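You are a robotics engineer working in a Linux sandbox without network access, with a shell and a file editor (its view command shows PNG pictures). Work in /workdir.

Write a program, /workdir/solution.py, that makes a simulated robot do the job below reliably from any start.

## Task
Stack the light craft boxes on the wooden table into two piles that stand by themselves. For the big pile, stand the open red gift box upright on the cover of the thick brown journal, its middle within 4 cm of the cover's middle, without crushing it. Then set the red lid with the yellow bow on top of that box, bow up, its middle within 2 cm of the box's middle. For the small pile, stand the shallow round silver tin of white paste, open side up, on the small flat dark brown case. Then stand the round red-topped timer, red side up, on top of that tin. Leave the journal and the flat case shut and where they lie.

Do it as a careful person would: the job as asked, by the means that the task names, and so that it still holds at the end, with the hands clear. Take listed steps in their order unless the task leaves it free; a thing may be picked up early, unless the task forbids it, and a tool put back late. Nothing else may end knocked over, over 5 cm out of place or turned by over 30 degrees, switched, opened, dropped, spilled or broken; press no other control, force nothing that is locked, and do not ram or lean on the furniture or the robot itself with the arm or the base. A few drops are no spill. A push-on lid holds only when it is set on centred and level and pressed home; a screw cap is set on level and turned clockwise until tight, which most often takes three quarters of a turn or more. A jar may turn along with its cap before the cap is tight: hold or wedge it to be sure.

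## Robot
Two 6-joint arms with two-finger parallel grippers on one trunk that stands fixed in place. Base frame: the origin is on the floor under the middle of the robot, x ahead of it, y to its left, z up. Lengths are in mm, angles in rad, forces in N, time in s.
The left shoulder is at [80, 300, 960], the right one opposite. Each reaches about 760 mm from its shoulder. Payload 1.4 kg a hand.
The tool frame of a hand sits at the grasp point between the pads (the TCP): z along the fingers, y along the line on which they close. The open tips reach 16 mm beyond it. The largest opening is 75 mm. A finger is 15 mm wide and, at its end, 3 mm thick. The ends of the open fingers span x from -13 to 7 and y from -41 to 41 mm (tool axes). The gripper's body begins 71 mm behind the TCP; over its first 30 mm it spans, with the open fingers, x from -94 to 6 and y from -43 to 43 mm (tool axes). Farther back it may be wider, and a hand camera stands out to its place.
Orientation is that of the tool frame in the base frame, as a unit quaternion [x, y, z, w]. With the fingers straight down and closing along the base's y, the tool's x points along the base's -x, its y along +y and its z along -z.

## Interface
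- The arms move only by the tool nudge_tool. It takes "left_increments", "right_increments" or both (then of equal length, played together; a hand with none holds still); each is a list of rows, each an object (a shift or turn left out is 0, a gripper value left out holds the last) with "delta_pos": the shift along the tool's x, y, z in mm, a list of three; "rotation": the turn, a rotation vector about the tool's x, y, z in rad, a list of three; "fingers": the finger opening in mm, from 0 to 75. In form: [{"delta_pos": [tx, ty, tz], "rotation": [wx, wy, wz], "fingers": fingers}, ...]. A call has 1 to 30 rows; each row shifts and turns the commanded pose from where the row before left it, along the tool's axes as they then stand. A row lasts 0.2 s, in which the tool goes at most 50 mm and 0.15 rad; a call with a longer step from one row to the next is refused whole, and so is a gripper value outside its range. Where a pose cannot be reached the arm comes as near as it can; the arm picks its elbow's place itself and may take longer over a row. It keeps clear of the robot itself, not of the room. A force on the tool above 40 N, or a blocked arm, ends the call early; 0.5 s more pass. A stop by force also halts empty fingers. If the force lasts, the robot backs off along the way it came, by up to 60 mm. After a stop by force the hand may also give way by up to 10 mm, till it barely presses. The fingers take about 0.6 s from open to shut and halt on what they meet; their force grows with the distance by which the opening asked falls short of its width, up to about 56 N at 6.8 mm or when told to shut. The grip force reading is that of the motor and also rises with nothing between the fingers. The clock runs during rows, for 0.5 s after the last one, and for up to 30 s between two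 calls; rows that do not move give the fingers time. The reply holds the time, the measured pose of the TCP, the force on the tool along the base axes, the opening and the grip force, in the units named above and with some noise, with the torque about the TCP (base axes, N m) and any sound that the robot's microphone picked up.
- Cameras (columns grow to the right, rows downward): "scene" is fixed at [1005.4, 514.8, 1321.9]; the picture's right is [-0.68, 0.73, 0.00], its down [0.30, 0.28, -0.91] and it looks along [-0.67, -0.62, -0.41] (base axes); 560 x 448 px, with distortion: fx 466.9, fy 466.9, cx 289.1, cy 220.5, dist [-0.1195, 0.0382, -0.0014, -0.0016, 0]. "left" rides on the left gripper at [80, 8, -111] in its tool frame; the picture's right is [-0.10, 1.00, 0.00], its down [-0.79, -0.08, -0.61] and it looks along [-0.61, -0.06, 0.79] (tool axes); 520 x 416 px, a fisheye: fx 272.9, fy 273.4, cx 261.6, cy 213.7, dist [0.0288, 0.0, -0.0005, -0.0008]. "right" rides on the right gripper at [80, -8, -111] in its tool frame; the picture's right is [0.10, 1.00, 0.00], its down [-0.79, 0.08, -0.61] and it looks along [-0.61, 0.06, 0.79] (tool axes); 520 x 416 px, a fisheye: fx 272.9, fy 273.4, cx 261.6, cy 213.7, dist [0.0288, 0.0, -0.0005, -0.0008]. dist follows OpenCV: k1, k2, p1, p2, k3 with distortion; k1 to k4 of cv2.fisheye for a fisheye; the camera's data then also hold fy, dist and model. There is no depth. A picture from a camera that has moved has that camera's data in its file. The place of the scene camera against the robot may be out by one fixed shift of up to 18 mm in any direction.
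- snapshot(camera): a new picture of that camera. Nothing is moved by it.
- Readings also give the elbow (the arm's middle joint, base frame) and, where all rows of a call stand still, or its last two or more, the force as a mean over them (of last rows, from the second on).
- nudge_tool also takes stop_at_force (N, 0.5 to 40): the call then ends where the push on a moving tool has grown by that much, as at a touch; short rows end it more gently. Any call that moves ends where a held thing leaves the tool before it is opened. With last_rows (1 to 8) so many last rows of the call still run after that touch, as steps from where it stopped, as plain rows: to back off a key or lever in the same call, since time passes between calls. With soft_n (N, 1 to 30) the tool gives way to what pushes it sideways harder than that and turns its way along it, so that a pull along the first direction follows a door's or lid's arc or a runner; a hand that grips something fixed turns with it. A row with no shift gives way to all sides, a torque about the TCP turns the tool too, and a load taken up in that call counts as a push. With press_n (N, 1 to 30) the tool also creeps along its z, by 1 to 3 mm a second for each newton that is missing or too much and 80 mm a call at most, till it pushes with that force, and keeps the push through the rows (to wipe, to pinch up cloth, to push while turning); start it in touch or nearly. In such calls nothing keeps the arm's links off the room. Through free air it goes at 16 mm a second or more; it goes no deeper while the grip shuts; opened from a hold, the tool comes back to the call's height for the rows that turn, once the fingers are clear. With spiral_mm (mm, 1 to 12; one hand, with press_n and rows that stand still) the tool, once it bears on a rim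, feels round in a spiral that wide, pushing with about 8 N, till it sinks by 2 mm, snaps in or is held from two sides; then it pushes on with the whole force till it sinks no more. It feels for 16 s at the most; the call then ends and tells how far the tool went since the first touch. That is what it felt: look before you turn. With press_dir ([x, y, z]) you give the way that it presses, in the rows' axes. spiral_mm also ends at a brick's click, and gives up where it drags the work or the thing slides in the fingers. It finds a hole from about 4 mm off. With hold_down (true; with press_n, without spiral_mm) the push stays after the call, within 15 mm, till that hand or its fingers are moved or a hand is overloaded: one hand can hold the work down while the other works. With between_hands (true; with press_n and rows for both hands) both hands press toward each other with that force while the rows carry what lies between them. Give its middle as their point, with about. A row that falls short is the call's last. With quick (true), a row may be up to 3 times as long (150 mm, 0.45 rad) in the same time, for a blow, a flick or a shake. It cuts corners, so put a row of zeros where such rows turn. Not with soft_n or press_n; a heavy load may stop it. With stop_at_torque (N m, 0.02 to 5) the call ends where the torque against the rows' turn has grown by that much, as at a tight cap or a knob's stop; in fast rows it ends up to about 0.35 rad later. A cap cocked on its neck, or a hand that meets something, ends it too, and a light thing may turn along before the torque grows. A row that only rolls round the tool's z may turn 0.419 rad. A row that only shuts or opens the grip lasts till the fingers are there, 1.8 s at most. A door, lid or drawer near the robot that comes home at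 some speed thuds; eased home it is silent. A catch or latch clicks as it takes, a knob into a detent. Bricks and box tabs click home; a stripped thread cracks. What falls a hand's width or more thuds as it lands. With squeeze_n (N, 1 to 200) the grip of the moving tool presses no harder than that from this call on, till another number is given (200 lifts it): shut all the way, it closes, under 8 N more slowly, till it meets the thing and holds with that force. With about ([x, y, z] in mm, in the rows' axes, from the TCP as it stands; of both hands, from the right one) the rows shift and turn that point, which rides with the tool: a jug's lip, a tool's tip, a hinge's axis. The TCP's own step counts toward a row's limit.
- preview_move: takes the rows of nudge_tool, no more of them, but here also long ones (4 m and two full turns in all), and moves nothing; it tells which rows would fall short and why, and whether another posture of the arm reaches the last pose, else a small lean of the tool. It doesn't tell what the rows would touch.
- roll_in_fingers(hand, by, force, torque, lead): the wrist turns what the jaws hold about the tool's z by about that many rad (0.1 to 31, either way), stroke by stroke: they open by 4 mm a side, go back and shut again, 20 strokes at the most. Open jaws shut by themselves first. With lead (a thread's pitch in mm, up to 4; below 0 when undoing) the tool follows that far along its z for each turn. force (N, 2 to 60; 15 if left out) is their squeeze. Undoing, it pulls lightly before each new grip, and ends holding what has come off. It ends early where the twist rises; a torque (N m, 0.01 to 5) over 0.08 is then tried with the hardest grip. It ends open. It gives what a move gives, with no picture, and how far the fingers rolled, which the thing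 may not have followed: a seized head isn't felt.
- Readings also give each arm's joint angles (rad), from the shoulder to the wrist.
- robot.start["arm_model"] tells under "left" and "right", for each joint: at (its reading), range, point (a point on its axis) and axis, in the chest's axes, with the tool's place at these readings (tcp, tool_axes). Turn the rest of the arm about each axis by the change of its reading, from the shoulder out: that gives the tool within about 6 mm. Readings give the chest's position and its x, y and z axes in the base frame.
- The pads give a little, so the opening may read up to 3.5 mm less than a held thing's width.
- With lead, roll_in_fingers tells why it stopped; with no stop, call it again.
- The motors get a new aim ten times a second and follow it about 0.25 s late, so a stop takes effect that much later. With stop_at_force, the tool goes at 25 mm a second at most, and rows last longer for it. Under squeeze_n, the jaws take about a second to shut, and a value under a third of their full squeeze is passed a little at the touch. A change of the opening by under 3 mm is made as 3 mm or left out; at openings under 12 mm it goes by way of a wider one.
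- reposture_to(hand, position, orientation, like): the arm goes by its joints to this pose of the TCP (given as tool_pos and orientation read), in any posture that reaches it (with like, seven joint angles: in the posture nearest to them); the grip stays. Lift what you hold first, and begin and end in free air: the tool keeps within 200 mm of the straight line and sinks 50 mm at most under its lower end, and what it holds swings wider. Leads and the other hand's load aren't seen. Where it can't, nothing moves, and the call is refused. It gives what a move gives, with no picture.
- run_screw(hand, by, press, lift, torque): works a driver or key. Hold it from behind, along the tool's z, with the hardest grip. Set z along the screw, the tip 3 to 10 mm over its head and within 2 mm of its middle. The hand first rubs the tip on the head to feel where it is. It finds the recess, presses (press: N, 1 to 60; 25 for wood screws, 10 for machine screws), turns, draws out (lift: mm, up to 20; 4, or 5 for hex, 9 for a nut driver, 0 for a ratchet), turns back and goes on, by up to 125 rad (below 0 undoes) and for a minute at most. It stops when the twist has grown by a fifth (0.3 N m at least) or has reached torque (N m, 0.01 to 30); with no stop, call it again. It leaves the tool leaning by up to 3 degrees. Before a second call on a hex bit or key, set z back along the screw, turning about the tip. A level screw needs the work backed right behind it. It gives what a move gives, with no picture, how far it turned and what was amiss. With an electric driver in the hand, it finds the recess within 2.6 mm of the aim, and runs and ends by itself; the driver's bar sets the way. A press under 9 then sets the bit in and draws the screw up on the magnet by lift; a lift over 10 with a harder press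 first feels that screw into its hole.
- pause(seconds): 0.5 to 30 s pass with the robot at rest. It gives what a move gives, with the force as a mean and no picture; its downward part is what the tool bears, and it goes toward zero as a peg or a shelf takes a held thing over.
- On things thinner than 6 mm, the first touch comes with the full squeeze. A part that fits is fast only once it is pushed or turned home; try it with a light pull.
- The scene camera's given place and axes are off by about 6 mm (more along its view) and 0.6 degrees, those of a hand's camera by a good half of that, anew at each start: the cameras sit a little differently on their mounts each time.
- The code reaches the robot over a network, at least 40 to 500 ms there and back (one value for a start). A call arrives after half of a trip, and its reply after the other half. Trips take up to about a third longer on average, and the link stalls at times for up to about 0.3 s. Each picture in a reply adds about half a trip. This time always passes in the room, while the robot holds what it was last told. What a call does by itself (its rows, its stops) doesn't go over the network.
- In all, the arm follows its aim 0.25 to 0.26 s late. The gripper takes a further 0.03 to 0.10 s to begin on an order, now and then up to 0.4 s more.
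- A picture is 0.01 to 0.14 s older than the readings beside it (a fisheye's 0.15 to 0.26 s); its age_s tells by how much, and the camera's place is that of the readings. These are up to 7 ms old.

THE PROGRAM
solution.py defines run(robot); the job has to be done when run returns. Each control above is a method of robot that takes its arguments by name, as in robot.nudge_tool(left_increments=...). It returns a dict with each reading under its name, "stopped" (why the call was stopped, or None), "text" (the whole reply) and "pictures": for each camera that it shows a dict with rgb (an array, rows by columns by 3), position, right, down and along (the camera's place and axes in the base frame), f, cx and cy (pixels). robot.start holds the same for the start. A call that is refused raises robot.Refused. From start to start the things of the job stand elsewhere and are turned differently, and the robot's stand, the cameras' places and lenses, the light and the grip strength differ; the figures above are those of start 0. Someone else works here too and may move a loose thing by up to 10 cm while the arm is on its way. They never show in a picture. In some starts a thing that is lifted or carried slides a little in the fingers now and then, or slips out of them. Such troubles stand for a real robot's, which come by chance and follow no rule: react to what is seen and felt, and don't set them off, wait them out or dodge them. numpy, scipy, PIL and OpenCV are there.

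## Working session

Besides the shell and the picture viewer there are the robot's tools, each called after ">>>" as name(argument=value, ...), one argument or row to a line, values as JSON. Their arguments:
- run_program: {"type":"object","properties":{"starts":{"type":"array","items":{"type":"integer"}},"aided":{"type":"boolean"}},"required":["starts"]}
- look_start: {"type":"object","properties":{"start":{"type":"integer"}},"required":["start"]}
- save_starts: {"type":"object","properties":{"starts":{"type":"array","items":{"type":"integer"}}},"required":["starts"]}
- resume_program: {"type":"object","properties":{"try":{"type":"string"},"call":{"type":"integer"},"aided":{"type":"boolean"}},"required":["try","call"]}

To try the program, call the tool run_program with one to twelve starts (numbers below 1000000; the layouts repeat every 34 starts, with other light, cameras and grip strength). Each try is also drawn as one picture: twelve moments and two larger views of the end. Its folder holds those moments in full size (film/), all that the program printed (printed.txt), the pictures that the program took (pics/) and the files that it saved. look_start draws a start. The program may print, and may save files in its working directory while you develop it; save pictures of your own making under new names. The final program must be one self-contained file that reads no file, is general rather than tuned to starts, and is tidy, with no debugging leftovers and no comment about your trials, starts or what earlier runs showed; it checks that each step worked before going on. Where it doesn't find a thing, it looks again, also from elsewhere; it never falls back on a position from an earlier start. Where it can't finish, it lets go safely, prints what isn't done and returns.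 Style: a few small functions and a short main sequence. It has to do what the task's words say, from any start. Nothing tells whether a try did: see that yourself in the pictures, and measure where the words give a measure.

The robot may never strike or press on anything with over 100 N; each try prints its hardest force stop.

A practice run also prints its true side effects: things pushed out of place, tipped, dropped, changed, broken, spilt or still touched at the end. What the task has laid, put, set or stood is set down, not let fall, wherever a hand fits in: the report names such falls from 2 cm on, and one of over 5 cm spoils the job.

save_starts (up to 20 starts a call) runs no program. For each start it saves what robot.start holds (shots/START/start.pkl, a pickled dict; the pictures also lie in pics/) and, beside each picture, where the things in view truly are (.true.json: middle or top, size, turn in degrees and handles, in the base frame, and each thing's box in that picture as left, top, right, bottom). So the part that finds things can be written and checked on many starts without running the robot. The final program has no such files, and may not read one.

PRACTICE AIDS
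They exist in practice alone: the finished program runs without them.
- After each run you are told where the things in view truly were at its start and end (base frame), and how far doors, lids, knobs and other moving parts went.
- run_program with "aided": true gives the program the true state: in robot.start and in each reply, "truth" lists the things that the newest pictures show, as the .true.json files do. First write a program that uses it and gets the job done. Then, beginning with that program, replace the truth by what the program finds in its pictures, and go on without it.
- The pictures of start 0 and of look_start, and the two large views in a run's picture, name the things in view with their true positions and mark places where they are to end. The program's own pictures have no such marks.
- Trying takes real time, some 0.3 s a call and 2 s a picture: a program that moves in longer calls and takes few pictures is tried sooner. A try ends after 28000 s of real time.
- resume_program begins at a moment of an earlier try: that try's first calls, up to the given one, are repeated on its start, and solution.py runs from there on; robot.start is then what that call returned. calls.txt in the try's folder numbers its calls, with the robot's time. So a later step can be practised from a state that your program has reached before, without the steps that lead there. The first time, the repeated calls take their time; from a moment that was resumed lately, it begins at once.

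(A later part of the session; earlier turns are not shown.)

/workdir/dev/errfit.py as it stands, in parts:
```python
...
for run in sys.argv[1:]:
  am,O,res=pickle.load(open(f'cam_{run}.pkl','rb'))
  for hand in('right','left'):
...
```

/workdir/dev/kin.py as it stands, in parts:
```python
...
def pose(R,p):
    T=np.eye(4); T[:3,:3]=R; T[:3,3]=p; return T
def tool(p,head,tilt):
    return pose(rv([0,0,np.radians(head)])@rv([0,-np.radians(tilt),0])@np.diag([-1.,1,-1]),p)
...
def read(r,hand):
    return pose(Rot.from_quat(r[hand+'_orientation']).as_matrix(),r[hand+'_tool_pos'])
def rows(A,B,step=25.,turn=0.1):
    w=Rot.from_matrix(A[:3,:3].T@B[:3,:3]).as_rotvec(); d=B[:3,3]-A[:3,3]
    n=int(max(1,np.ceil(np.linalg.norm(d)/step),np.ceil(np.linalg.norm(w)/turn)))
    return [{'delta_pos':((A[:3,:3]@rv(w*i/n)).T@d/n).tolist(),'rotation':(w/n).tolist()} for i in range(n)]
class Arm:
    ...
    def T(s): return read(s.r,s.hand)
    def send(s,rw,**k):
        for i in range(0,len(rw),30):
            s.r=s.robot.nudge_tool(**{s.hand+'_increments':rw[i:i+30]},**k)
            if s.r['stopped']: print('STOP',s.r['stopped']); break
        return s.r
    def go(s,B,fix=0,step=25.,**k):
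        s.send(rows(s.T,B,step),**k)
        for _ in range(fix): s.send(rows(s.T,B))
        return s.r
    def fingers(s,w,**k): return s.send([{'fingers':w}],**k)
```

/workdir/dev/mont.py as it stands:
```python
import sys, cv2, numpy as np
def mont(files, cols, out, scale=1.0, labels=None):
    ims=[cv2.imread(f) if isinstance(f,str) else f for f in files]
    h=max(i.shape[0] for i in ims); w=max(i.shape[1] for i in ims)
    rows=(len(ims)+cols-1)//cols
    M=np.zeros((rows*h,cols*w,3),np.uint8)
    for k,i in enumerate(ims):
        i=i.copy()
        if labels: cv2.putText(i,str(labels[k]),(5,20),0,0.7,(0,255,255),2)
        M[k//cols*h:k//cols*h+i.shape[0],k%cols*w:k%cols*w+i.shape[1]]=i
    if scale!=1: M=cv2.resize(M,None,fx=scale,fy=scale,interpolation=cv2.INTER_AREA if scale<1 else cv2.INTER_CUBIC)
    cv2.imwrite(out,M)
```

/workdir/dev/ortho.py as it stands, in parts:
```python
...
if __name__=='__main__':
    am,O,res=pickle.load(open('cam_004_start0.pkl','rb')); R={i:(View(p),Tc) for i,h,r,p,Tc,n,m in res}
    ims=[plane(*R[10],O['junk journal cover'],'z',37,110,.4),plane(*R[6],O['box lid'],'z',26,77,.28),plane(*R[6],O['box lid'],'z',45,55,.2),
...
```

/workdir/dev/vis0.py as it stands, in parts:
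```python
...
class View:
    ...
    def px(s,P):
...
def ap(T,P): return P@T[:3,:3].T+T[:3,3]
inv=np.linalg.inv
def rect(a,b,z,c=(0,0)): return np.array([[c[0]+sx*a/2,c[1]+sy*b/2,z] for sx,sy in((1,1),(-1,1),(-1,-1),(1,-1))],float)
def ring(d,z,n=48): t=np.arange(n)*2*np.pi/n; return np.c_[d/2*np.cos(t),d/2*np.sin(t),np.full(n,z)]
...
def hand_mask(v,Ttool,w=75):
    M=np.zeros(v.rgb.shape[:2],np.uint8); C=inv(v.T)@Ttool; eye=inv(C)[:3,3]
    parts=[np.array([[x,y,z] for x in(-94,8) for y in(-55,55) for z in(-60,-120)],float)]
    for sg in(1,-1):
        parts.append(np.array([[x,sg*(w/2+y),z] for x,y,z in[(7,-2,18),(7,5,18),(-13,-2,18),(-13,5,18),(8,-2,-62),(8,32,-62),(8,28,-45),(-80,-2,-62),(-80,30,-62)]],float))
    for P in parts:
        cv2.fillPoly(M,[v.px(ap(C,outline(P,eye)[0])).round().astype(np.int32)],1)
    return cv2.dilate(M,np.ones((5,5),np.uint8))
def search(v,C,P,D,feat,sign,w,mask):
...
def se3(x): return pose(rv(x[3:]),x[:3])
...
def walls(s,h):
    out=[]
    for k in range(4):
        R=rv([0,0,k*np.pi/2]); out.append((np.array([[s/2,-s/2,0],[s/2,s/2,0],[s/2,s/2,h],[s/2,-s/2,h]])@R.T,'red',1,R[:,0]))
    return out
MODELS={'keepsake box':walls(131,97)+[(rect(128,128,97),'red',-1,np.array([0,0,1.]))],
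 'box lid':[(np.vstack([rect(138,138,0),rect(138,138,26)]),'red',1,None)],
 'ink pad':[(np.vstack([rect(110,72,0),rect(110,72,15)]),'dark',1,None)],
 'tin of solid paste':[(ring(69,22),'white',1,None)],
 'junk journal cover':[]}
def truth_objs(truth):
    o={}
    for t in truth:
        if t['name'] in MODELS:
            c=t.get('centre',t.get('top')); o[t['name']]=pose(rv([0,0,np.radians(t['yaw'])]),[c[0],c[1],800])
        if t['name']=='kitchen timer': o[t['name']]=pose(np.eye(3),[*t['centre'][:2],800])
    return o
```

View /workdir/dev/m.png

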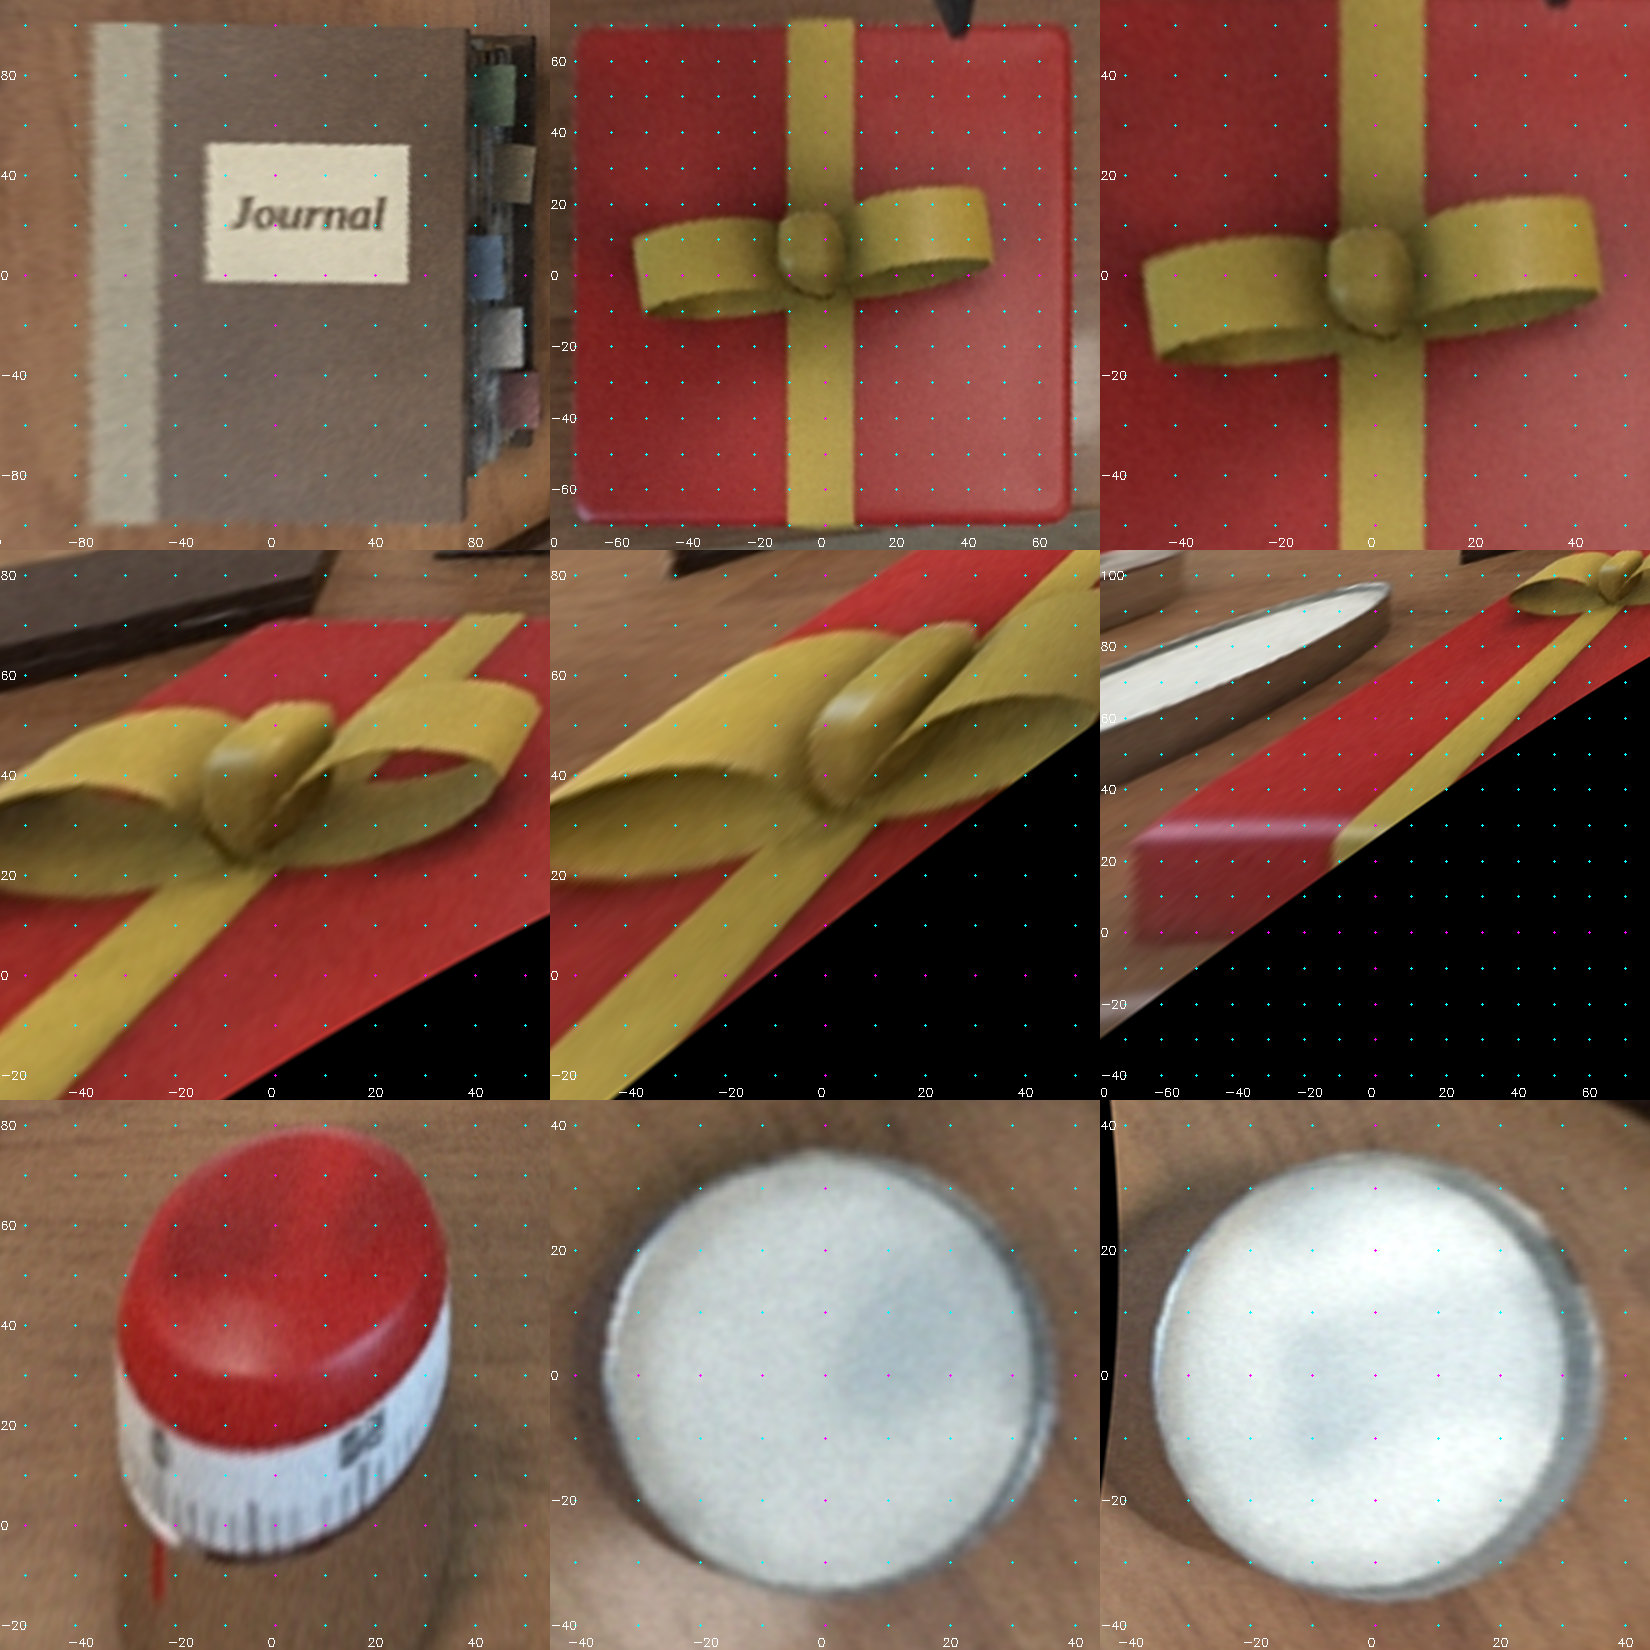

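```bash
cd /workdir/dev; cat > ba.py <<'E'
import pickle,sys
from vis0 import *
from mont import mont
from scipy.optimize import least_squares
from scipy.sparse import lil_matrix
np.set_printoptions(precision=2,suppress=True,linewidth=170)
def rrect(a,r,z):
    return np.array([[sx*(a/2-r)+r*np.cos(t)*sx,sy*(a/2-r)+r*np.sin(t)*sy,z] for sx in(1,-1) for sy in(1,-1) for t in(0,np.pi/4,np.pi/2)])
S0=dict(bs=131,bh=97,bi=127,ls=138,lh=29,lb=3,l0=0.5,rw=18,rh=29.5,ca=110,cb=72,ch=15,tn=70.5,tf=70,tz=21,la=80,lbb=55,lx=13,ly=25,jx0=-73,jx1=76,jy=99,js=-46,
  cd=62,cz0=48,cz1=55,cz2=62,cd2=46,wd=63,wz=35)
K=list(S0)
def models(s,name,eye):
    up=np.array([0,0,1.])
    if name=='keepsake box':
        return walls(s['bs'],s['bh'])+[(rect(s['bi'],s['bi'],s['bh']),'red',-1,up)]
    if name=='box lid':
        a,h,b=s['ls'],s['lh'],s['lb']
        return [(np.vstack([rrect(a,b,s['l0']),rrect(a,b,h-b),rrect(a-.6*b,.7*b,h-.3*b),rrect(a-2*b,.1,h)]),'red',1,None)]+[(rect(s['rw'],50,s['rh'],(0,y)),'red',-1,up) for y in(42,-42)]
    if name=='ink pad': return [(np.vstack([rect(s['ca'],s['cb'],0),rect(s['ca'],s['cb'],s['ch'])]),'dark',1,None)]
    if name=='tin of solid paste':
        a,b=ring(s['tn'],24),ring(s['tf'],s['tz']); near=(ring(1,0)@eye>0)[:,None]
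        return [(np.where(near,a,b),'white',1,None)]
    if name=='junk journal cover':
        return [(rect(s['la'],s['lbb'],37,(s['lx'],s['ly'])),'light',1,None),(rect(s['js']-s['jx0'],2*s['jy'],37,((s['js']+s['jx0'])/2,0)),'white',1,None)]
    if name=='kitchen timer':
        d,d2=s['cd'],s['cd2']; z1,z2=s['cz1'],s['cz2']
        cap=np.vstack([ring(d,s['cz0']),ring(d,z1),ring(d2+(d-d2)*.707,z1+(z2-z1)*.707),ring(d2,z2)])
        return [(cap,'red',1,None)]
def outline_ix(P,eye,step=4.):
    ax=P.mean(0)-eye; ax/=np.linalg.norm(ax); a=np.cross(ax,[0.3,0.5,0.1]); a/=np.linalg.norm(a); b=np.cross(ax,a)
    Q=P-eye; uv=np.c_[Q@a,Q@b]/(Q@ax)[:,None]
    H=cv2.convexHull(uv.astype(np.float32),returnPoints=False)[:,0]; out=[]
    for p,q in zip(H,np.roll(H,-1)):
        n=max(1,int(np.linalg.norm(P[q]-P[p])/step)); out+=[(p,q,(k+.5)/n) for k in range(n)]
    o=np.array(out); return o[:,0].astype(int),o[:,1].astype(int),o[:,2:]
pics=[];objs={}
for run in('004_start0','004_start34','004_start2'):
    am,O,res=pickle.load(open(f'cam_{run}.pkl','rb'))
    for n in O: objs[run,n]=O[n]
    for i,h,r,p,Tc,n,med in res:
        if i in(1,4,5,6,7,9,10,11,12,13,15,23,26,27,28,29,30) and n>60:
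            v=View(p); pics.append([run,i,v,Tc,hand_mask(v,read(r,h))])
OK=list(objs); S=dict(S0); O0={k:v.copy() for k,v in objs.items()}; dO={k:np.zeros(3) for k in OK}
def place(k,d): return O0[k]@se3(np.array([d[0],d[1],0,0,0,d[2]/100]))
for w in(5,3,2,2):
    obs=[]
    for pi,(run,i,v,Tc,m) in enumerate(pics):
        for k in OK:
            if k[0]!=run: continue
            C=inv(Tc)@place(k,dO[k]); eye=inv(C)[:3,3]
            if np.linalg.norm(eye)>400 or C[2,3]<40: continue
            for j,(P,f,sg,nrm) in enumerate(models(S,k[1],eye)):
                if nrm is not None and (eye-P.mean(0))@nrm<10: continue
                p,q,t=outline_ix(P,eye); D=P[q]-P[p]; u,n,ok=search(v,C,P[p]+D*t,D/np.linalg.norm(D,axis=1)[:,None],f,sg,w,m)
                if ok.sum()>3: obs.append((pi,k,j,eye,p[ok],q[ok],t[ok],u[ok],n[ok]))
    nS,nO=len(K),3*len(OK); N=nS+nO+6*len(pics)
    x=np.r_[[S[k] for k in K],np.concatenate([dO[k] for k in OK]),np.zeros(6*len(pics))].astype(float)
    def one(o,x):
        pi,k,j,eye,p,q,t,u,n=o; P=models(dict(zip(K,x)),k[1],eye)[j][0]; io=nS+3*OK.index(k); ic=nS+nO+6*pi
        C=inv(pics[pi][3]@se3(x[ic:ic+6]*[1,1,1,.005,.005,.005]))@place(k,x[io:io+3])
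        return ((pics[pi][2].px(ap(C,P[p]+(P[q]-P[p])*t))-u)*n).sum(1)
    dep={'keepsake box':K[0:3],'box lid':K[3:9],'ink pad':K[9:12],'tin of solid paste':K[12:15],'junk journal cover':K[15:23],'kitchen timer':K[23:]}
    pri=np.r_[np.full(nS,1/3**2),np.full(nO,1/.3**2),np.full(6*len(pics),1e-3)]; x0=np.r_[[S0[k] for k in K],np.zeros(N-nS)]
    for it in range(2):
        H=np.diag(pri); g=pri*(x-x0); st={}
        for o in obs:
            r=one(o,x); io=nS+3*OK.index(o[1]); ic=nS+nO+6*o[0]; ix=[K.index(a) for a in dep[o[1][1]]]+list(range(io,io+3))+list(range(ic,ic+6))
            J=np.array([(one(o,x+np.eye(N)[a]*1e-3)-r)/1e-3 for a in ix]).T; W=1/(1+(r/(w/5))**2)*.3
            H[np.ix_(ix,ix)]+=J.T@(J*W[:,None]); g[ix]+=J.T@(W*r); st.setdefault((o[1][1],o[2] if o[1][1]!='keepsake box' else o[2]//4),[]).append(r)
        x=x-np.linalg.solve(H,g)
    S=dict(zip(K,x)); dO={k:x[nS+3*i:nS+3*i+3] for i,k in enumerate(OK)}
    for pi,p in enumerate(pics): p[3]=p[3]@se3(x[nS+nO+6*pi:][:6]*[1,1,1,.005,.005,.005])
print({k:round(float(v),2) for k,v in S.items()})
for k,r in st.items(): r=np.concatenate(r); print(k,len(r),'med',np.median(r).round(2),'mad',np.median(abs(r)).round(2))
print(np.array([dO[k] for k in OK]).T)
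pickle.dump(([(r,i,v.pic,Tc) for r,i,v,Tc,m in pics],{k:place(k,dO[k]) for k in OK}),open('ba.pkl','wb'))
E
time python3 ba.py
python3 - <<'E'
import pickle,numpy as np,cv2
from vis0 import *
from mont import mont
np.set_printoptions(precision=2,suppress=True,linewidth=170)
for s in (0,1,2,3,34):
    d=pickle.load(open(f'../shots/{s}/start.pkl','rb'))
    for h in('left','right'):
        v=View(d['pictures'][h]); C=inv(read(d,h))@v.T; print(s,h,C[:3,3],C[:3,2],v.pic['f'],v.pic['cx'],v.pic['cy'],v.pic['dist'],v.rgb.shape)
E
```

```text
{'bs': 129.51, 'bh': 97.02, 'bi': 129.04, 'ls': 138.96, 'lh': 30.84, 'lb': 5.1, 'l0': -0.05, 'rw': 18.76, 'rh': 30.19, 'ca': 109.51, 'cb': 71.49, 'ch': 15.57, 'tn': 71.77, 'tf': 69.39, 'tz': 19.86, 'la': 80.59, 'lbb': 55.49, 'lx': 11.79, 'ly': 24.87, 'jx0': -73.76, 'jx1': 76.0, 'jy': 100.22, 'js': -47.78, 'cd': 60.98, 'cz0': 50.16, 'cz1': 51.62, 'cz2': 59.29, 'cd2': 45.91, 'wd': 63.0, 'wz': 35.0}
('keepsake box', 0) 2029 med -0.1 mad 0.18
('keepsake box', 1) 1423 med -0.0 mad 0.17
('box lid', 0) 4377 med -0.0 mad 0.15
('box lid', 1) 794 med -0.09 mad 0.16
('box lid', 2) 777 med -0.07 mad 0.16
('tin of solid paste', 0) 1194 med -0.01 mad 0.27
('ink pad', 0) 2194 med 0.0 mad 0.12
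('junk journal cover', 0) 960 med 0.01 mad 0.09
('junk journal cover', 1) 1565 med -0.01 mad 0.11
('kitchen timer', 0) 475 med -0.0 mad 0.11
[[-0.02 -0.05 -0.06 -0.07 -0.23 -0.02 -0.02  0.04 -0.15 -0.03 -0.19 -0.04  0.1  -0.03  0.07  0.05  0.09 -0.05]
 [ 0.11 -0.02  0.01 -0.08 -0.04  0.06  0.    0.03 -0.01 -0.06 -0.07  0.05 -0.03 -0.04 -0.1   0.01 -0.19  0.05]
 [-0.13 -0.16  0.51 -0.    0.04 -0.   -0.09 -0.18  0.5  -0.    0.04 -0.    0.07  0.2   0.24  0.   -0.03 -0.  ]]
0 left [  80.83    9.29 -109.78] [-0.61 -0.06  0.79] 272.9 261.6 213.7 [ 0.03  0.   -0.   -0.  ] (416, 520, 3)
0 right [  80.99   -7.19 -110.72] [-0.61  0.06  0.79] 272.9 261.6 213.7 [ 0.03  0.   -0.   -0.  ] (416, 520, 3)
1 left [  79.26    8.48 -110.25] [-0.61 -0.06  0.79] 272.9 261.6 213.7 [ 0.03  0.   -0.   -0.  ] (416, 520, 3)
1 right [  79.97   -7.68 -110.66] [-0.61  0.06  0.79] 272.9 261.6 213.7 [ 0.03  0.   -0.   -0.  ] (416, 520, 3)
2 left [  79.79    6.64 -110.25] [-0.61 -0.06  0.79] 272.9 261.6 213.7 [ 0.03  0.   -0.   -0.  ] (416, 520, 3)
2 right [  79.91   -7.97 -110.47] [-0.61  0.06  0.79] 272.9 261.6 213.7 [ 0.03  0.   -0.   -0.  ] (416, 520, 3)
3 left [  79.03    8.12 -110.13] [-0.61 -0.06  0.79] 272.9 261.6 213.7 [ 0.03  0.   -0.   -0.  ] (416, 520, 3)
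3 right [  80.07   -7.33 -110.56] [-0.61  0.06  0.79] 272.9 261.6 213.7 [ 0.03  0.   -0.   -0.  ] (416, 520, 3)
34 left [  81.87    7.54 -109.95] [-0.61 -0.06  0.79] 272.9 261.6 213.7 [ 0.03  0.   -0.   -0.  ] (416, 520, 3)
34 right [  81.18   -8.39 -110.61] [-0.61  0.06  0.79] 272.9 261.6 213.7 [ 0.03  0.   -0.   -0.  ] (416, 520, 3)
real	0m6.952s
user	0m6.671s
sys	0m0.418s
```

```bash
cd /workdir/dev; python3 - <<'E'
import pickle,numpy as np,cv2
from vis0 import *
from mont import mont
st,log=pickle.load(open('../runs/004_start0/log.pkl','rb'))
ims=[]
for h in('right','left'):
    a=np.array([s['pictures'][h]['rgb'] for hh,r,s in log if hh==h]).astype(np.float32)
    m=np.clip(a.mean(0)*1.8,0,255).astype(np.uint8)[...,::-1]
    im=cv2.resize(m[160:380,70:470],None,fx=2.5,fy=2.5,interpolation=cv2.INTER_CUBIC)
    r=[r for hh,r,s in log if hh==h][1]; v=View([s for hh,r,s in log if hh==h][1]['pictures'][h]); C=inv(v.T)@read(r,h)
    for y in(37.5,-37.5):
        for x in range(-80,11,10):
            for z in range(-70,21,10):
                u=(v.px(ap(C,np.array([x,y,z])))-[70,160]+.5)*2.5-.5
                cv2.circle(im,tuple(u.round().astype(int)),1+(x==0 and z==0),(0,0,255) if x==0 else (0,255,255) if z==0 else (0,255,0),-1)
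    ims.append(im)
mont(ims,1,'m.png')
E
```

```text
(no output)
```

View /workdir/dev/m.png

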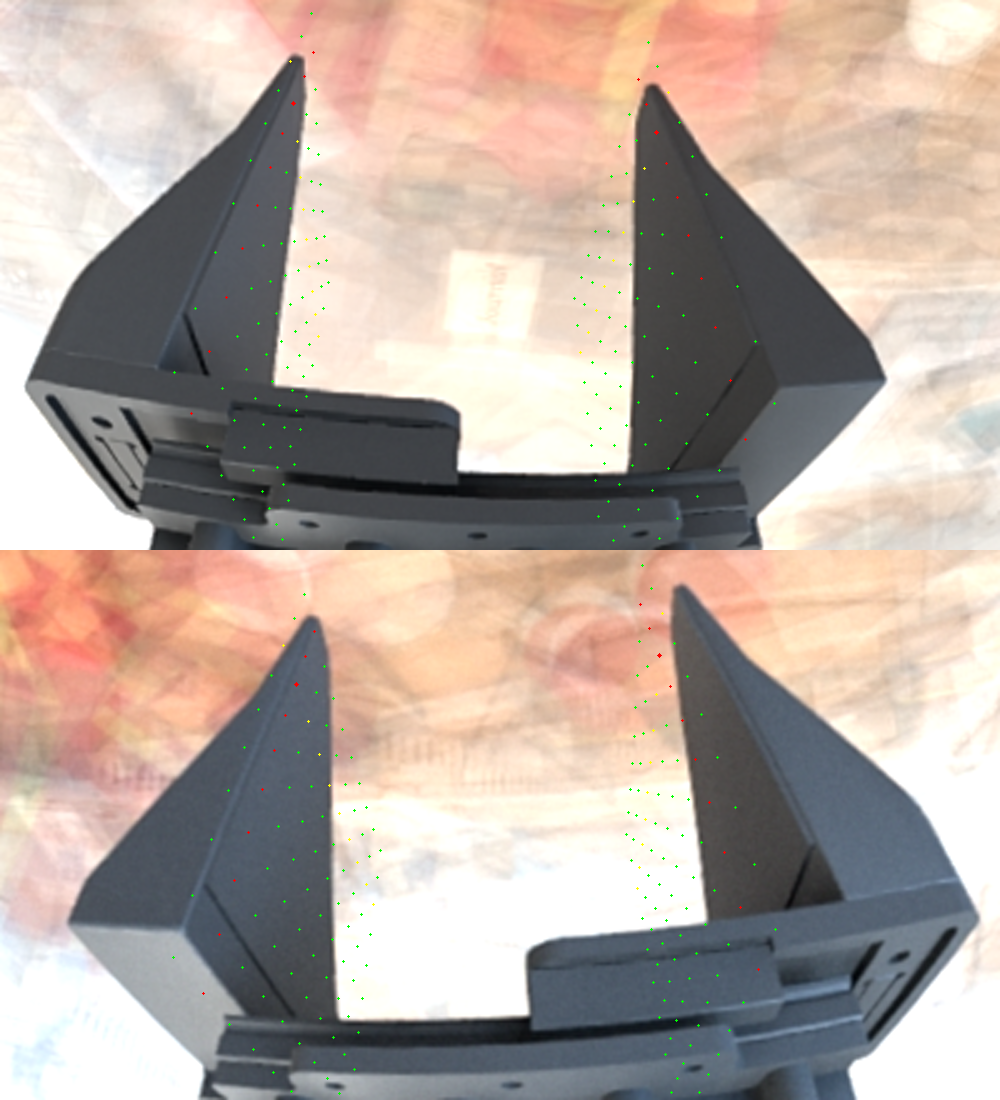

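```bash
cd /workdir/dev; cat > ../solution.py <<'E'
import sys,pickle; sys.path.insert(0,'/workdir/dev')
from kin import *
def run(robot):
    log=[]
    for h,sd in(('right',-1),('left',1)):
        a=Arm(robot,h); a.go(tool((560,200*sd,1120),0,55))
        for w in(75,50,25,0):
            a.fingers(w); r=robot.pause(seconds=0.5); log.append((h,r,robot.snapshot(camera=h)))
        a.go(tool((400,400*sd,1120),30*sd,55))
    print([(r[h+'_grip_width'],r[h+'_grasp_force']) for h,r,s in log])
    pickle.dump((robot.start,log),open('log.pkl','wb'))
E
```

```text
(no output)
```

>>> run_program(
  starts=[0,1],
)

```text
start 0: the program ran to its end; ended at 37 s after 28 calls; force stops 0; side effects: none; picture: runs/005_start0/film.png
truly, at the start (base frame, mm): keepsake box middle [468.0, -333.0, 848.0], turned 32.0 degrees; junk journal cover top [665.0, -157.0, 837.0], turned 178.0 degrees; box lid middle [432.0, -123.0, 826.0], turned -96.0 degrees; tin of solid paste middle [428.0, 52.0, 812.0], turned -35.0 degrees; ink pad middle [565.0, 32.0, 807.0], turned 117.0 degrees; kitchen timer middle [469.0, 231.0, 817.0], turned -61.0 degrees; dial middle [469.0, 231.0, 848.0], turned to 0.0 degrees (shut 0.0, open 355.0); ink pad lid middle [565.0, 32.0, 814.0], turned to -0.0 degrees (shut 0.0, open 180.0); wooden clapper middle [498.0, 630.0, 821.0], turned -90.0 degrees
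truly, at the end (base frame, mm): keepsake box middle [468.0, -333.0, 848.0], turned 32.0 degrees; junk journal cover top [665.0, -157.0, 837.0], turned 178.0 degrees; box lid middle [432.0, -123.0, 826.0], turned -96.0 degrees; tin of solid paste middle [428.0, 52.0, 812.0], turned -35.0 degrees; ink pad middle [565.0, 32.0, 807.0], turned 117.0 degrees; kitchen timer middle [469.0, 231.0, 817.0], turned -61.0 degrees; dial middle [469.0, 231.0, 848.0], turned to 0.0 degrees (shut 0.0, open 355.0); filling cup middle [710.0, -383.0, 847.0], turned 90.0 degrees; steam dial middle [797.0, 319.0, 945.0], turned to 0.0 degrees (shut 0.0, open 120.0); spray button middle [793.0, 300.0, 943.0], slid to -0.0 (shut 0.0, open 5.0)
truly, parts that move: dial turns from 0 (shut) to 355 (open) degrees: 0 at the start, 0 to 0 on the way, 0 at the end; ink pad lid turns from 0 (shut) to 180 (open) degrees: -0 at the start, -0 to -0 on the way, -0 at the end; journal cover turns from 0 (shut) to 115 (open) degrees: -0 at the start, -0 to -0 on the way, -0 at the end; trigger turns from 0 (shut) to 17 (open) degrees: -0 at the start, -0 to -0 on the way, -0 at the end; spray button slides from 0 (shut) to 5 (open) mm: -0 at the start, -0 to -0 on the way, -0 at the end; steam dial turns from 0 (shut) to 120 (open) degrees: 0 at the start, 0 to 0 on the way, 0 at the end; filler flap turns from 0 (shut) to 125 (open) degrees: 0 at the start, 0 to 0 on the way, 0 at the end; heat dial turns from 0 (shut) to 270 (open) degrees: 0 at the start, 0 to 0 on the way, 0 at the end
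[(75.0, 0.2), (50.0, 0.0), (25.0, 0.1), (0.0, 43.1), (75.0, 0.0), (50.0, 0.0), (25.0, 0.1), (0.0, 43.1)]

start 1: the program ran to its end; ended at 38 s after 28 calls; force stops 0; side effects: none; picture: runs/005_start1/film.png
truly, at the start (base frame, mm): keepsake box middle [580.0, -340.0, 848.0], turned 93.0 degrees; junk journal cover top [740.0, -131.0, 837.0], turned -154.0 degrees; box lid middle [470.0, -115.0, 826.0], turned -39.0 degrees; tin of solid paste middle [449.0, 44.0, 812.0], turned 97.0 degrees; ink pad middle [580.0, 216.0, 807.0], turned 92.0 degrees; kitchen timer middle [421.0, 224.0, 817.0], turned 38.0 degrees; dial middle [421.0, 224.0, 848.0], turned to 0.0 degrees (shut 0.0, open 355.0); ink pad lid middle [580.0, 216.0, 814.0], turned to -0.0 degrees (shut 0.0, open 180.0); wooden clapper middle [498.0, 630.0, 821.0], turned -90.0 degrees
truly, at the end (base frame, mm): keepsake box middle [580.0, -340.0, 848.0], turned 93.0 degrees; junk journal cover top [740.0, -131.0, 837.0], turned -154.0 degrees; box lid middle [470.0, -115.0, 826.0], turned -39.0 degrees; tin of solid paste middle [449.0, 44.0, 812.0], turned 97.0 degrees; ink pad middle [580.0, 216.0, 807.0], turned 92.0 degrees; kitchen timer middle [421.0, 224.0, 817.0], turned 38.0 degrees; dial middle [421.0, 224.0, 848.0], turned to 0.0 degrees (shut 0.0, open 355.0); wooden clapper middle [498.0, 630.0, 821.0], turned -90.0 degrees; ink pad lid middle [580.0, 216.0, 814.0], turned to -0.0 degrees (shut 0.0, open 180.0); filling cup middle [710.0, -363.0, 847.0], turned 90.0 degrees; steam dial middle [797.0, 319.0, 945.0], turned to 0.0 degrees (shut 0.0, open 120.0); spray button middle [793.0, 300.0, 943.0], slid to -0.0 (shut 0.0, open 5.0); filler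 flap middle [790.0, 288.0, 914.0], turned to 0.0 degrees (shut 0.0, open 125.0)
truly, parts that move: dial turns from 0 (shut) to 355 (open) degrees: 0 at the start, 0 to 0 on the way, 0 at the end; ink pad lid turns from 0 (shut) to 180 (open) degrees: -0 at the start, -0 to -0 on the way, -0 at the end; journal cover turns from 0 (shut) to 115 (open) degrees: -0 at the start, -0 to -0 on the way, -0 at the end; trigger turns from 0 (shut) to 17 (open) degrees: -0 at the start, -0 to -0 on the way, -0 at the end; spray button slides from 0 (shut) to 5 (open) mm: -0 at the start, -0 to -0 on the way, -0 at the end; steam dial turns from 0 (shut) to 120 (open) degrees: 0 at the start, 0 to 0 on the way, 0 at the end; filler flap turns from 0 (shut) to 125 (open) degrees: 0 at the start, 0 to 0 on the way, 0 at the end; heat dial turns from 0 (shut) to 270 (open) degrees: 0 at the start, 0 to 0 on the way, 0 at the end
[(75.0, 0.0), (49.9, 0.1), (25.0, 0.2), (0.0, 42.1), (75.0, 0.0), (49.9, 0.0), (25.0, 0.0), (0.0, 42.1)]
```

```bash
cd /workdir/dev; cat > fing.py <<'E'
import pickle,sys
from vis0 import *
from mont import mont
np.set_printoptions(precision=2,suppress=True,linewidth=170)
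cams={};pics=[]
def add(key,h,r,pic):
    v=View(pic); cams.setdefault(key,[inv(read(r,h))@v.T,np.zeros(6)]); pics.append((key,h,r[h+'_grip_width'],v))
for s in(0,1):
    st,log=pickle.load(open(f'../runs/005_start{s}/log.pkl','rb'))
    for h,r,sn in log: add((s,h),h,r,sn['pictures'][h])
for s in range(2,40):
    d=pickle.load(open(f'../shots/{s}/start.pkl','rb'))
    for h in('left','right'): add((s,h),h,d,d['pictures'][h])
# segments in finger coords (x, outward y, z), ordered so that the finger is on one side
V0=np.array([[-58,0,-50],[-16,0,5], [4,2.5,14],[5,9,-10],[5,9,-10],[6,28,-44], [-12,0,10],[0,0,16]],float)
SEG=[(0,1),(2,3),(4,5),(6,7)]
V=V0.copy(); CK=list(cams)
def pts(V,w,sg,a,b,t): P=V[a]+(V[b]-V[a])*t; P=P.copy(); P[:,1]=sg*(P[:,1]+w/2); return P
def Cof(k,x): return inv(pose(np.eye(3),x[:3])@cams[k][0]@se3(np.r_[0,0,0,x[3:]/100]))
for w in(16,12,8,5,3,2,2):
    obs=[]
    for k,h,op,v in pics:
        C=Cof(k,cams[k][1]); z=np.zeros(v.rgb.shape[:2],np.uint8)
        for sg in(1,-1):
            for a,b in SEG[:3]:
                if a==0 and op<20: continue
                t=np.linspace(.12,.88,16 if a!=2 else 8)[:,None]; P=pts(V,op,sg,a,b,t); D=pts(V,op,sg,a,b,t+.01)-P; D/=np.linalg.norm(D,axis=1)[:,None]
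                u0=v.px(ap(C,P)); tt=v.px(ap(C,P+D))-u0; inn=v.px(ap(C,pts(np.array([[0,3,-25.]]),op,sg,0,0,t)))-u0
                if (np.c_[tt[:,1],-tt[:,0]]*inn).sum()>0: D=-D
                u,n,ok=search(v,C,P,D,'dark',1,w,z)
                if ok.sum()>2: obs.append((k,v,op,sg,a,b,t[ok],u[ok],n[ok]))
    nV=V.size; N=nV+6*len(CK); x=np.r_[V.ravel(),np.concatenate([cams[k][1] for k in CK])]; x0=np.r_[V0.ravel(),np.zeros(N-nV)]
    pv=np.full(V.shape,1/8**2); pv[:2,1]=1/(.05 if len(sys.argv)<2 else 3)**2
    pri=np.r_[pv.ravel(),np.tile([1/3.5**2]*3+[1/.6**2]*3,len(CK))]
    def one(o,x):
        k,v,op,sg,a,b,t,u,n=o; i=nV+6*CK.index(k)
        return ((v.px(ap(Cof(k,x[i:i+6]),pts(x[:nV].reshape(-1,3),op,sg,a,b,t)))-u)*n).sum(1)
    H=np.diag(pri); g=pri*(x-x0); st={}
    for o in obs:
        r=one(o,x); i=nV+6*CK.index(o[0]); ix=list(range(3*o[4],3*o[4]+3))+list(range(3*o[5],3*o[5]+3))+list(range(i,i+6))
        E=np.zeros((len(ix),N)); E[np.arange(len(ix)),ix]=1e-3
        J=np.array([(one(o,x+e)-r)/1e-3 for e in E]).T; W=1/(1+(r/(w/4))**2)*.5
        H[np.ix_(ix,ix)]+=J.T@(J*W[:,None]); g[ix]+=J.T@(W*r); st.setdefault((o[0][1],o[3],o[4],int(o[2]+1)//25),[]).append(r)
    x=x-np.linalg.solve(H,g); V=x[:nV].reshape(-1,3)
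    for i,k in enumerate(CK): cams[k][1]=x[nV+6*i:][:6]
print(V[:6])
for k in sorted(st):
    r=np.concatenate(st[k]); 
    if k[3]==3 or k[0]=='right': print(k,len(r),'med %.2f mad %.2f'%(np.median(r),np.median(abs(r))),end=' | ')
X=np.array([cams[k][1] for k in CK]); print(); print(X[:4]); print([k for k in CK if k[0] in(2,34)],np.array([cams[k][1] for k in CK if k[0] in(2,34)])); print(X.mean(0),X.std(0),abs(X).max(0))
ims=[]
for k,h,op,v in [pics[i] for i in(0,1,2,3,4,7)]:
    im=cv2.resize(v.rgb[160:380,70:470,::-1],None,fx=1.6,fy=1.6); C=Cof(k,cams[k][1])
    for sg in(1,-1):
        for a,b in SEG[:3]:
            for u in v.px(ap(C,pts(V,op,sg,a,b,np.linspace(0,1,12)[:,None]))): cv2.circle(im,tuple(((u-[70,160]+.5)*1.6-.5).round().astype(int)),1,(0,255,0),-1)
        cv2.circle(im,tuple(((v.px(ap(C,np.array([0,sg*op/2,0])))-[70,160]+.5)*1.6-.5).round().astype(int)),2,(0,0,255),-1)
        cv2.circle(im,tuple(((v.px(ap(C,np.array([0,sg*op/2,16])))-[70,160]+.5)*1.6-.5).round().astype(int)),2,(255,0,255),-1)
    ims.append(im)
mont(ims,2,'m.png')
E
python3 fing.py
```

```text
[[-52.22   0.04 -53.3 ]
 [-14.55   0.01   4.13]
 [  8.62   1.15  14.07]
 [  8.57   5.58 -10.32]
 [  8.83   5.11 -12.15]
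 [  9.03  20.   -48.26]]
('left', -1, 0, 3) 621 med -0.06 mad 0.14 | ('left', -1, 2, 3) 316 med -0.06 mad 0.11 | ('left', -1, 4, 3) 602 med -0.01 mad 0.09 | ('left', 1, 0, 3) 465 med -0.01 mad 0.20 | ('left', 1, 2, 3) 312 med 0.06 mad 0.11 | ('left', 1, 4, 3) 613 med -0.01 mad 0.08 | ('right', -1, 0, 1) 19 med 0.90 mad 0.90 | ('right', -1, 0, 2) 26 med 0.54 mad 0.54 | ('right', -1, 0, 3) 450 med -0.00 mad 0.20 | ('right', -1, 2, 0) 16 med 0.12 mad 0.12 | ('right', -1, 2, 1) 16 med -1.10 mad 1.10 | ('right', -1, 2, 2) 16 med -0.33 mad 0.33 | ('right', -1, 2, 3) 320 med -0.06 mad 0.12 | ('right', -1, 4, 0) 32 med 0.25 mad 0.25 | ('right', -1, 4, 1) 32 med -0.95 mad 0.95 | ('right', -1, 4, 2) 32 med -0.17 mad 0.17 | ('right', -1, 4, 3) 640 med 0.03 mad 0.09 | ('right', 1, 0, 1) 24 med 0.99 mad 0.99 | ('right', 1, 0, 2) 32 med 0.51 mad 0.51 | ('right', 1, 0, 3) 571 med -0.06 mad 0.13 | ('right', 1, 2, 0) 16 med 0.36 mad 0.36 | ('right', 1, 2, 1) 16 med -0.77 mad 0.77 | ('right', 1, 2, 2) 16 med -0.14 mad 0.17 | ('right', 1, 2, 3) 282 med 0.07 mad 0.16 | ('right', 1, 4, 0) 32 med 0.22 mad 0.22 | ('right', 1, 4, 1) 32 med -0.93 mad 0.93 | ('right', 1, 4, 2) 32 med -0.25 mad 0.25 | ('right', 1, 4, 3) 574 med -0.06 mad 0.12 | 
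[[ 2.63  0.26  3.36  0.16  0.25  0.26]
 [-4.   -5.48  4.99  0.19  0.12  0.11]
 [ 5.07 -1.59 -1.03  0.2   0.14  0.33]
 [ 2.59  0.24 -1.46  0.02  0.23  0.2 ]]
[(2, 'left'), (2, 'right'), (34, 'left'), (34, 'right')] [[ 1.88  2.08 -3.39  0.02  0.33  0.56]
 [-7.79  3.22  4.19 -0.29  0.16  0.11]
 [-2.02  1.14  0.04 -0.01  0.22  0.33]
 [-2.14 -0.63 -1.67 -0.09  0.07  0.13]]
[-0.05  0.47  0.03  0.    0.08  0.12] [3.14 1.92 3.27 0.13 0.14 0.21] [10.62  5.48  9.63  0.38  0.45  0.56]
```

View /workdir/dev/m.png

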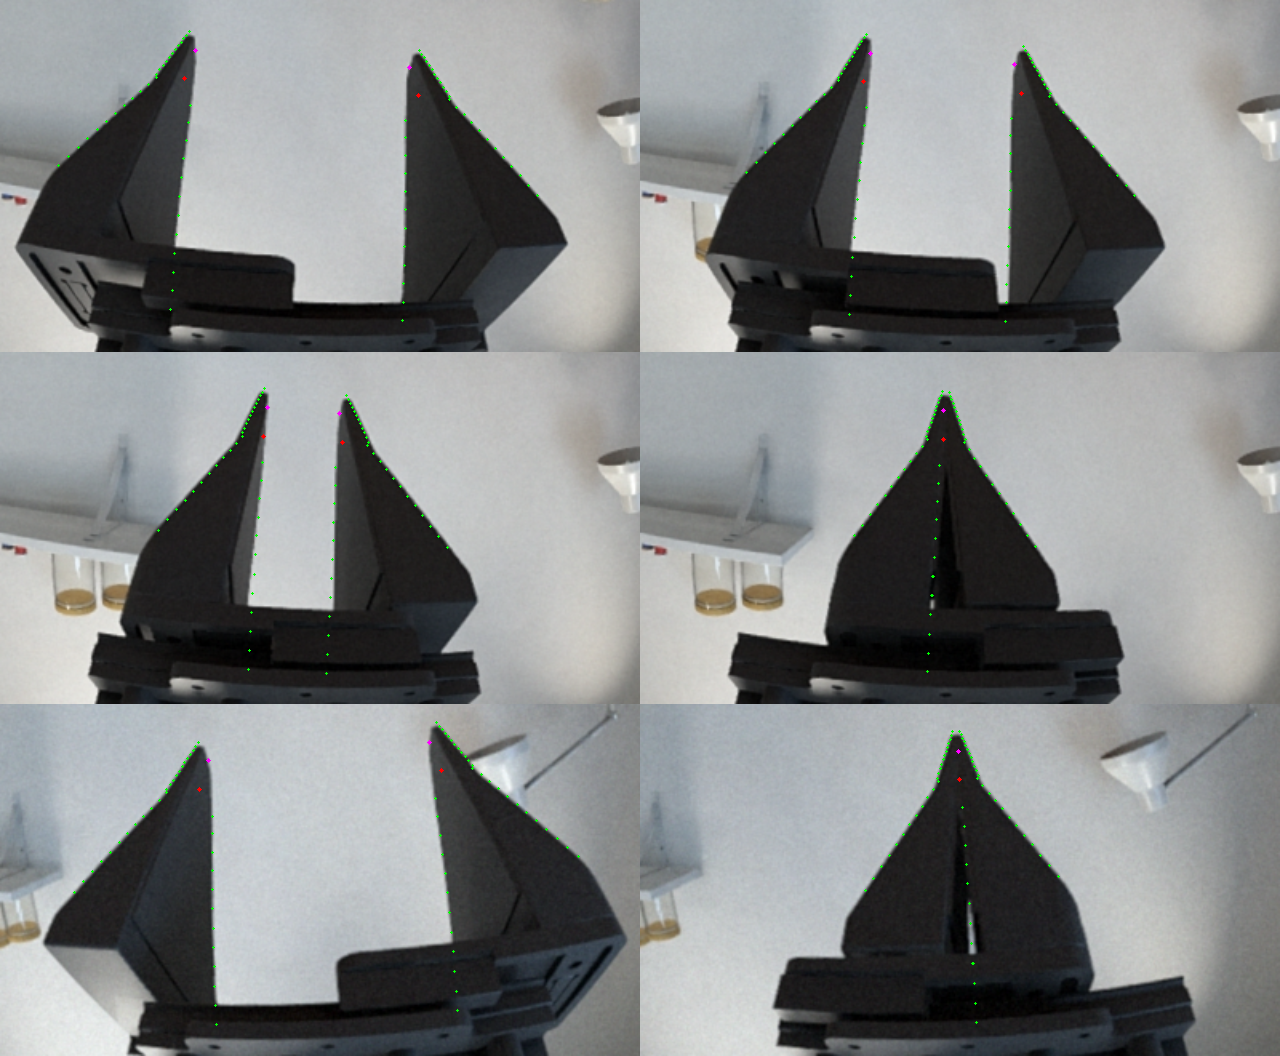

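```bash
cd /workdir/dev; cat > ../solution.py <<'E'
import sys,pickle; sys.path.insert(0,'/workdir/dev')
from kin import *
def run(robot):
    log=[]
    a=Arm(robot,'right'); C=a.T
    def cmd(B):
        nonlocal C
        a.send(rows(C,B)); C=B; log.append((C,a.r))
    cmd(tool((400,-250,1030),10,30))
    for p,h,t in(((700,-150,985),13,58),((460,-120,930),24,58)):
        p=np.array(p,float); cmd(tool(p+[0,0,30],h,t)); cmd(tool(p,h,t))
        for d,n in(((0,0,-2),3),((0,0,3),8),((0,0,-3),8),((0,2,0),6),((0,-2,0),8),((-2,0,0),6),((2,0,0),7)):
            for i in range(n): p=p+d; cmd(tool(p,h,t))
        a.r=robot.pause(seconds=3); log.append((C,a.r))
    pickle.dump((robot.start,log),open('log.pkl','wb'))
E
cat > fr.py <<'E'
import pickle,sys
from kin import *
import matplotlib
E

```

```text
(no output)
```

>>> run_program(
  starts=[0],
  aided=true,
)

```text
start 0: the program ran to its end; ended at 111 s after 99 calls; force stops 0; side effects: none; picture: runs/006_start0/film.png
truly, at the start (base frame, mm): keepsake box middle [468.0, -333.0, 848.0], turned 32.0 degrees; junk journal cover top [665.0, -157.0, 837.0], turned 178.0 degrees; box lid middle [432.0, -123.0, 826.0], turned -96.0 degrees; tin of solid paste middle [428.0, 52.0, 812.0], turned -35.0 degrees; ink pad middle [565.0, 32.0, 807.0], turned 117.0 degrees; kitchen timer middle [469.0, 231.0, 817.0], turned -61.0 degrees; dial middle [469.0, 231.0, 848.0], turned to 0.0 degrees (shut 0.0, open 355.0); ink pad lid middle [565.0, 32.0, 814.0], turned to -0.0 degrees (shut 0.0, open 180.0); wooden clapper middle [498.0, 630.0, 821.0], turned -90.0 degrees
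truly, at the end (base frame, mm): keepsake box middle [468.0, -333.0, 848.0], turned 32.0 degrees; junk journal cover top [665.0, -157.0, 837.0], turned 178.0 degrees; box lid middle [432.0, -123.0, 826.0], turned -96.0 degrees; tin of solid paste middle [428.0, 52.0, 812.0], turned -35.0 degrees; ink pad middle [565.0, 32.0, 807.0], turned 117.0 degrees; kitchen timer middle [469.0, 231.0, 817.0], turned -61.0 degrees; ink pad lid middle [565.0, 32.0, 814.0], turned to -0.0 degrees (shut 0.0, open 180.0); journal cover middle [665.0, -157.0, 836.0], turned to -0.0 degrees (shut 0.0, open 115.0); junk journal middle [662.0, -157.0, 817.0], turned 178.0 degrees; dial middle [469.0, 231.0, 848.0], turned to 0.0 degrees (shut 0.0, open 355.0); filling cup middle [710.0, -383.0, 847.0], turned 90.0 degrees; wooden clapper middle [498.0, 630.0, 821.0], turned -90.0 degrees; trigger middle [860.0, -307.0, 950.0], turned to -0.0 degrees (shut 0.0, open 17.0)
truly, parts that move: dial turns from 0 (shut) to 355 (open) degrees: 0 at the start, 0 to 0 on the way, 0 at the end; ink pad lid turns from 0 (shut) to 180 (open) degrees: -0 at the start, -0 to -0 on the way, -0 at the end; journal cover turns from 0 (shut) to 115 (open) degrees: -0 at the start, -0 to -0 on the way, -0 at the end; trigger turns from 0 (shut) to 17 (open) degrees: -0 at the start, -0 to -0 on the way, -0 at the end; filler flap turns from 0 (shut) to 125 (open) degrees: 0 at the start, 0 to 0 on the way, 0 at the end; spray button slides from 0 (shut) to 5 (open) mm: -0 at the start, -0 to -0 on the way, -0 at the end
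```

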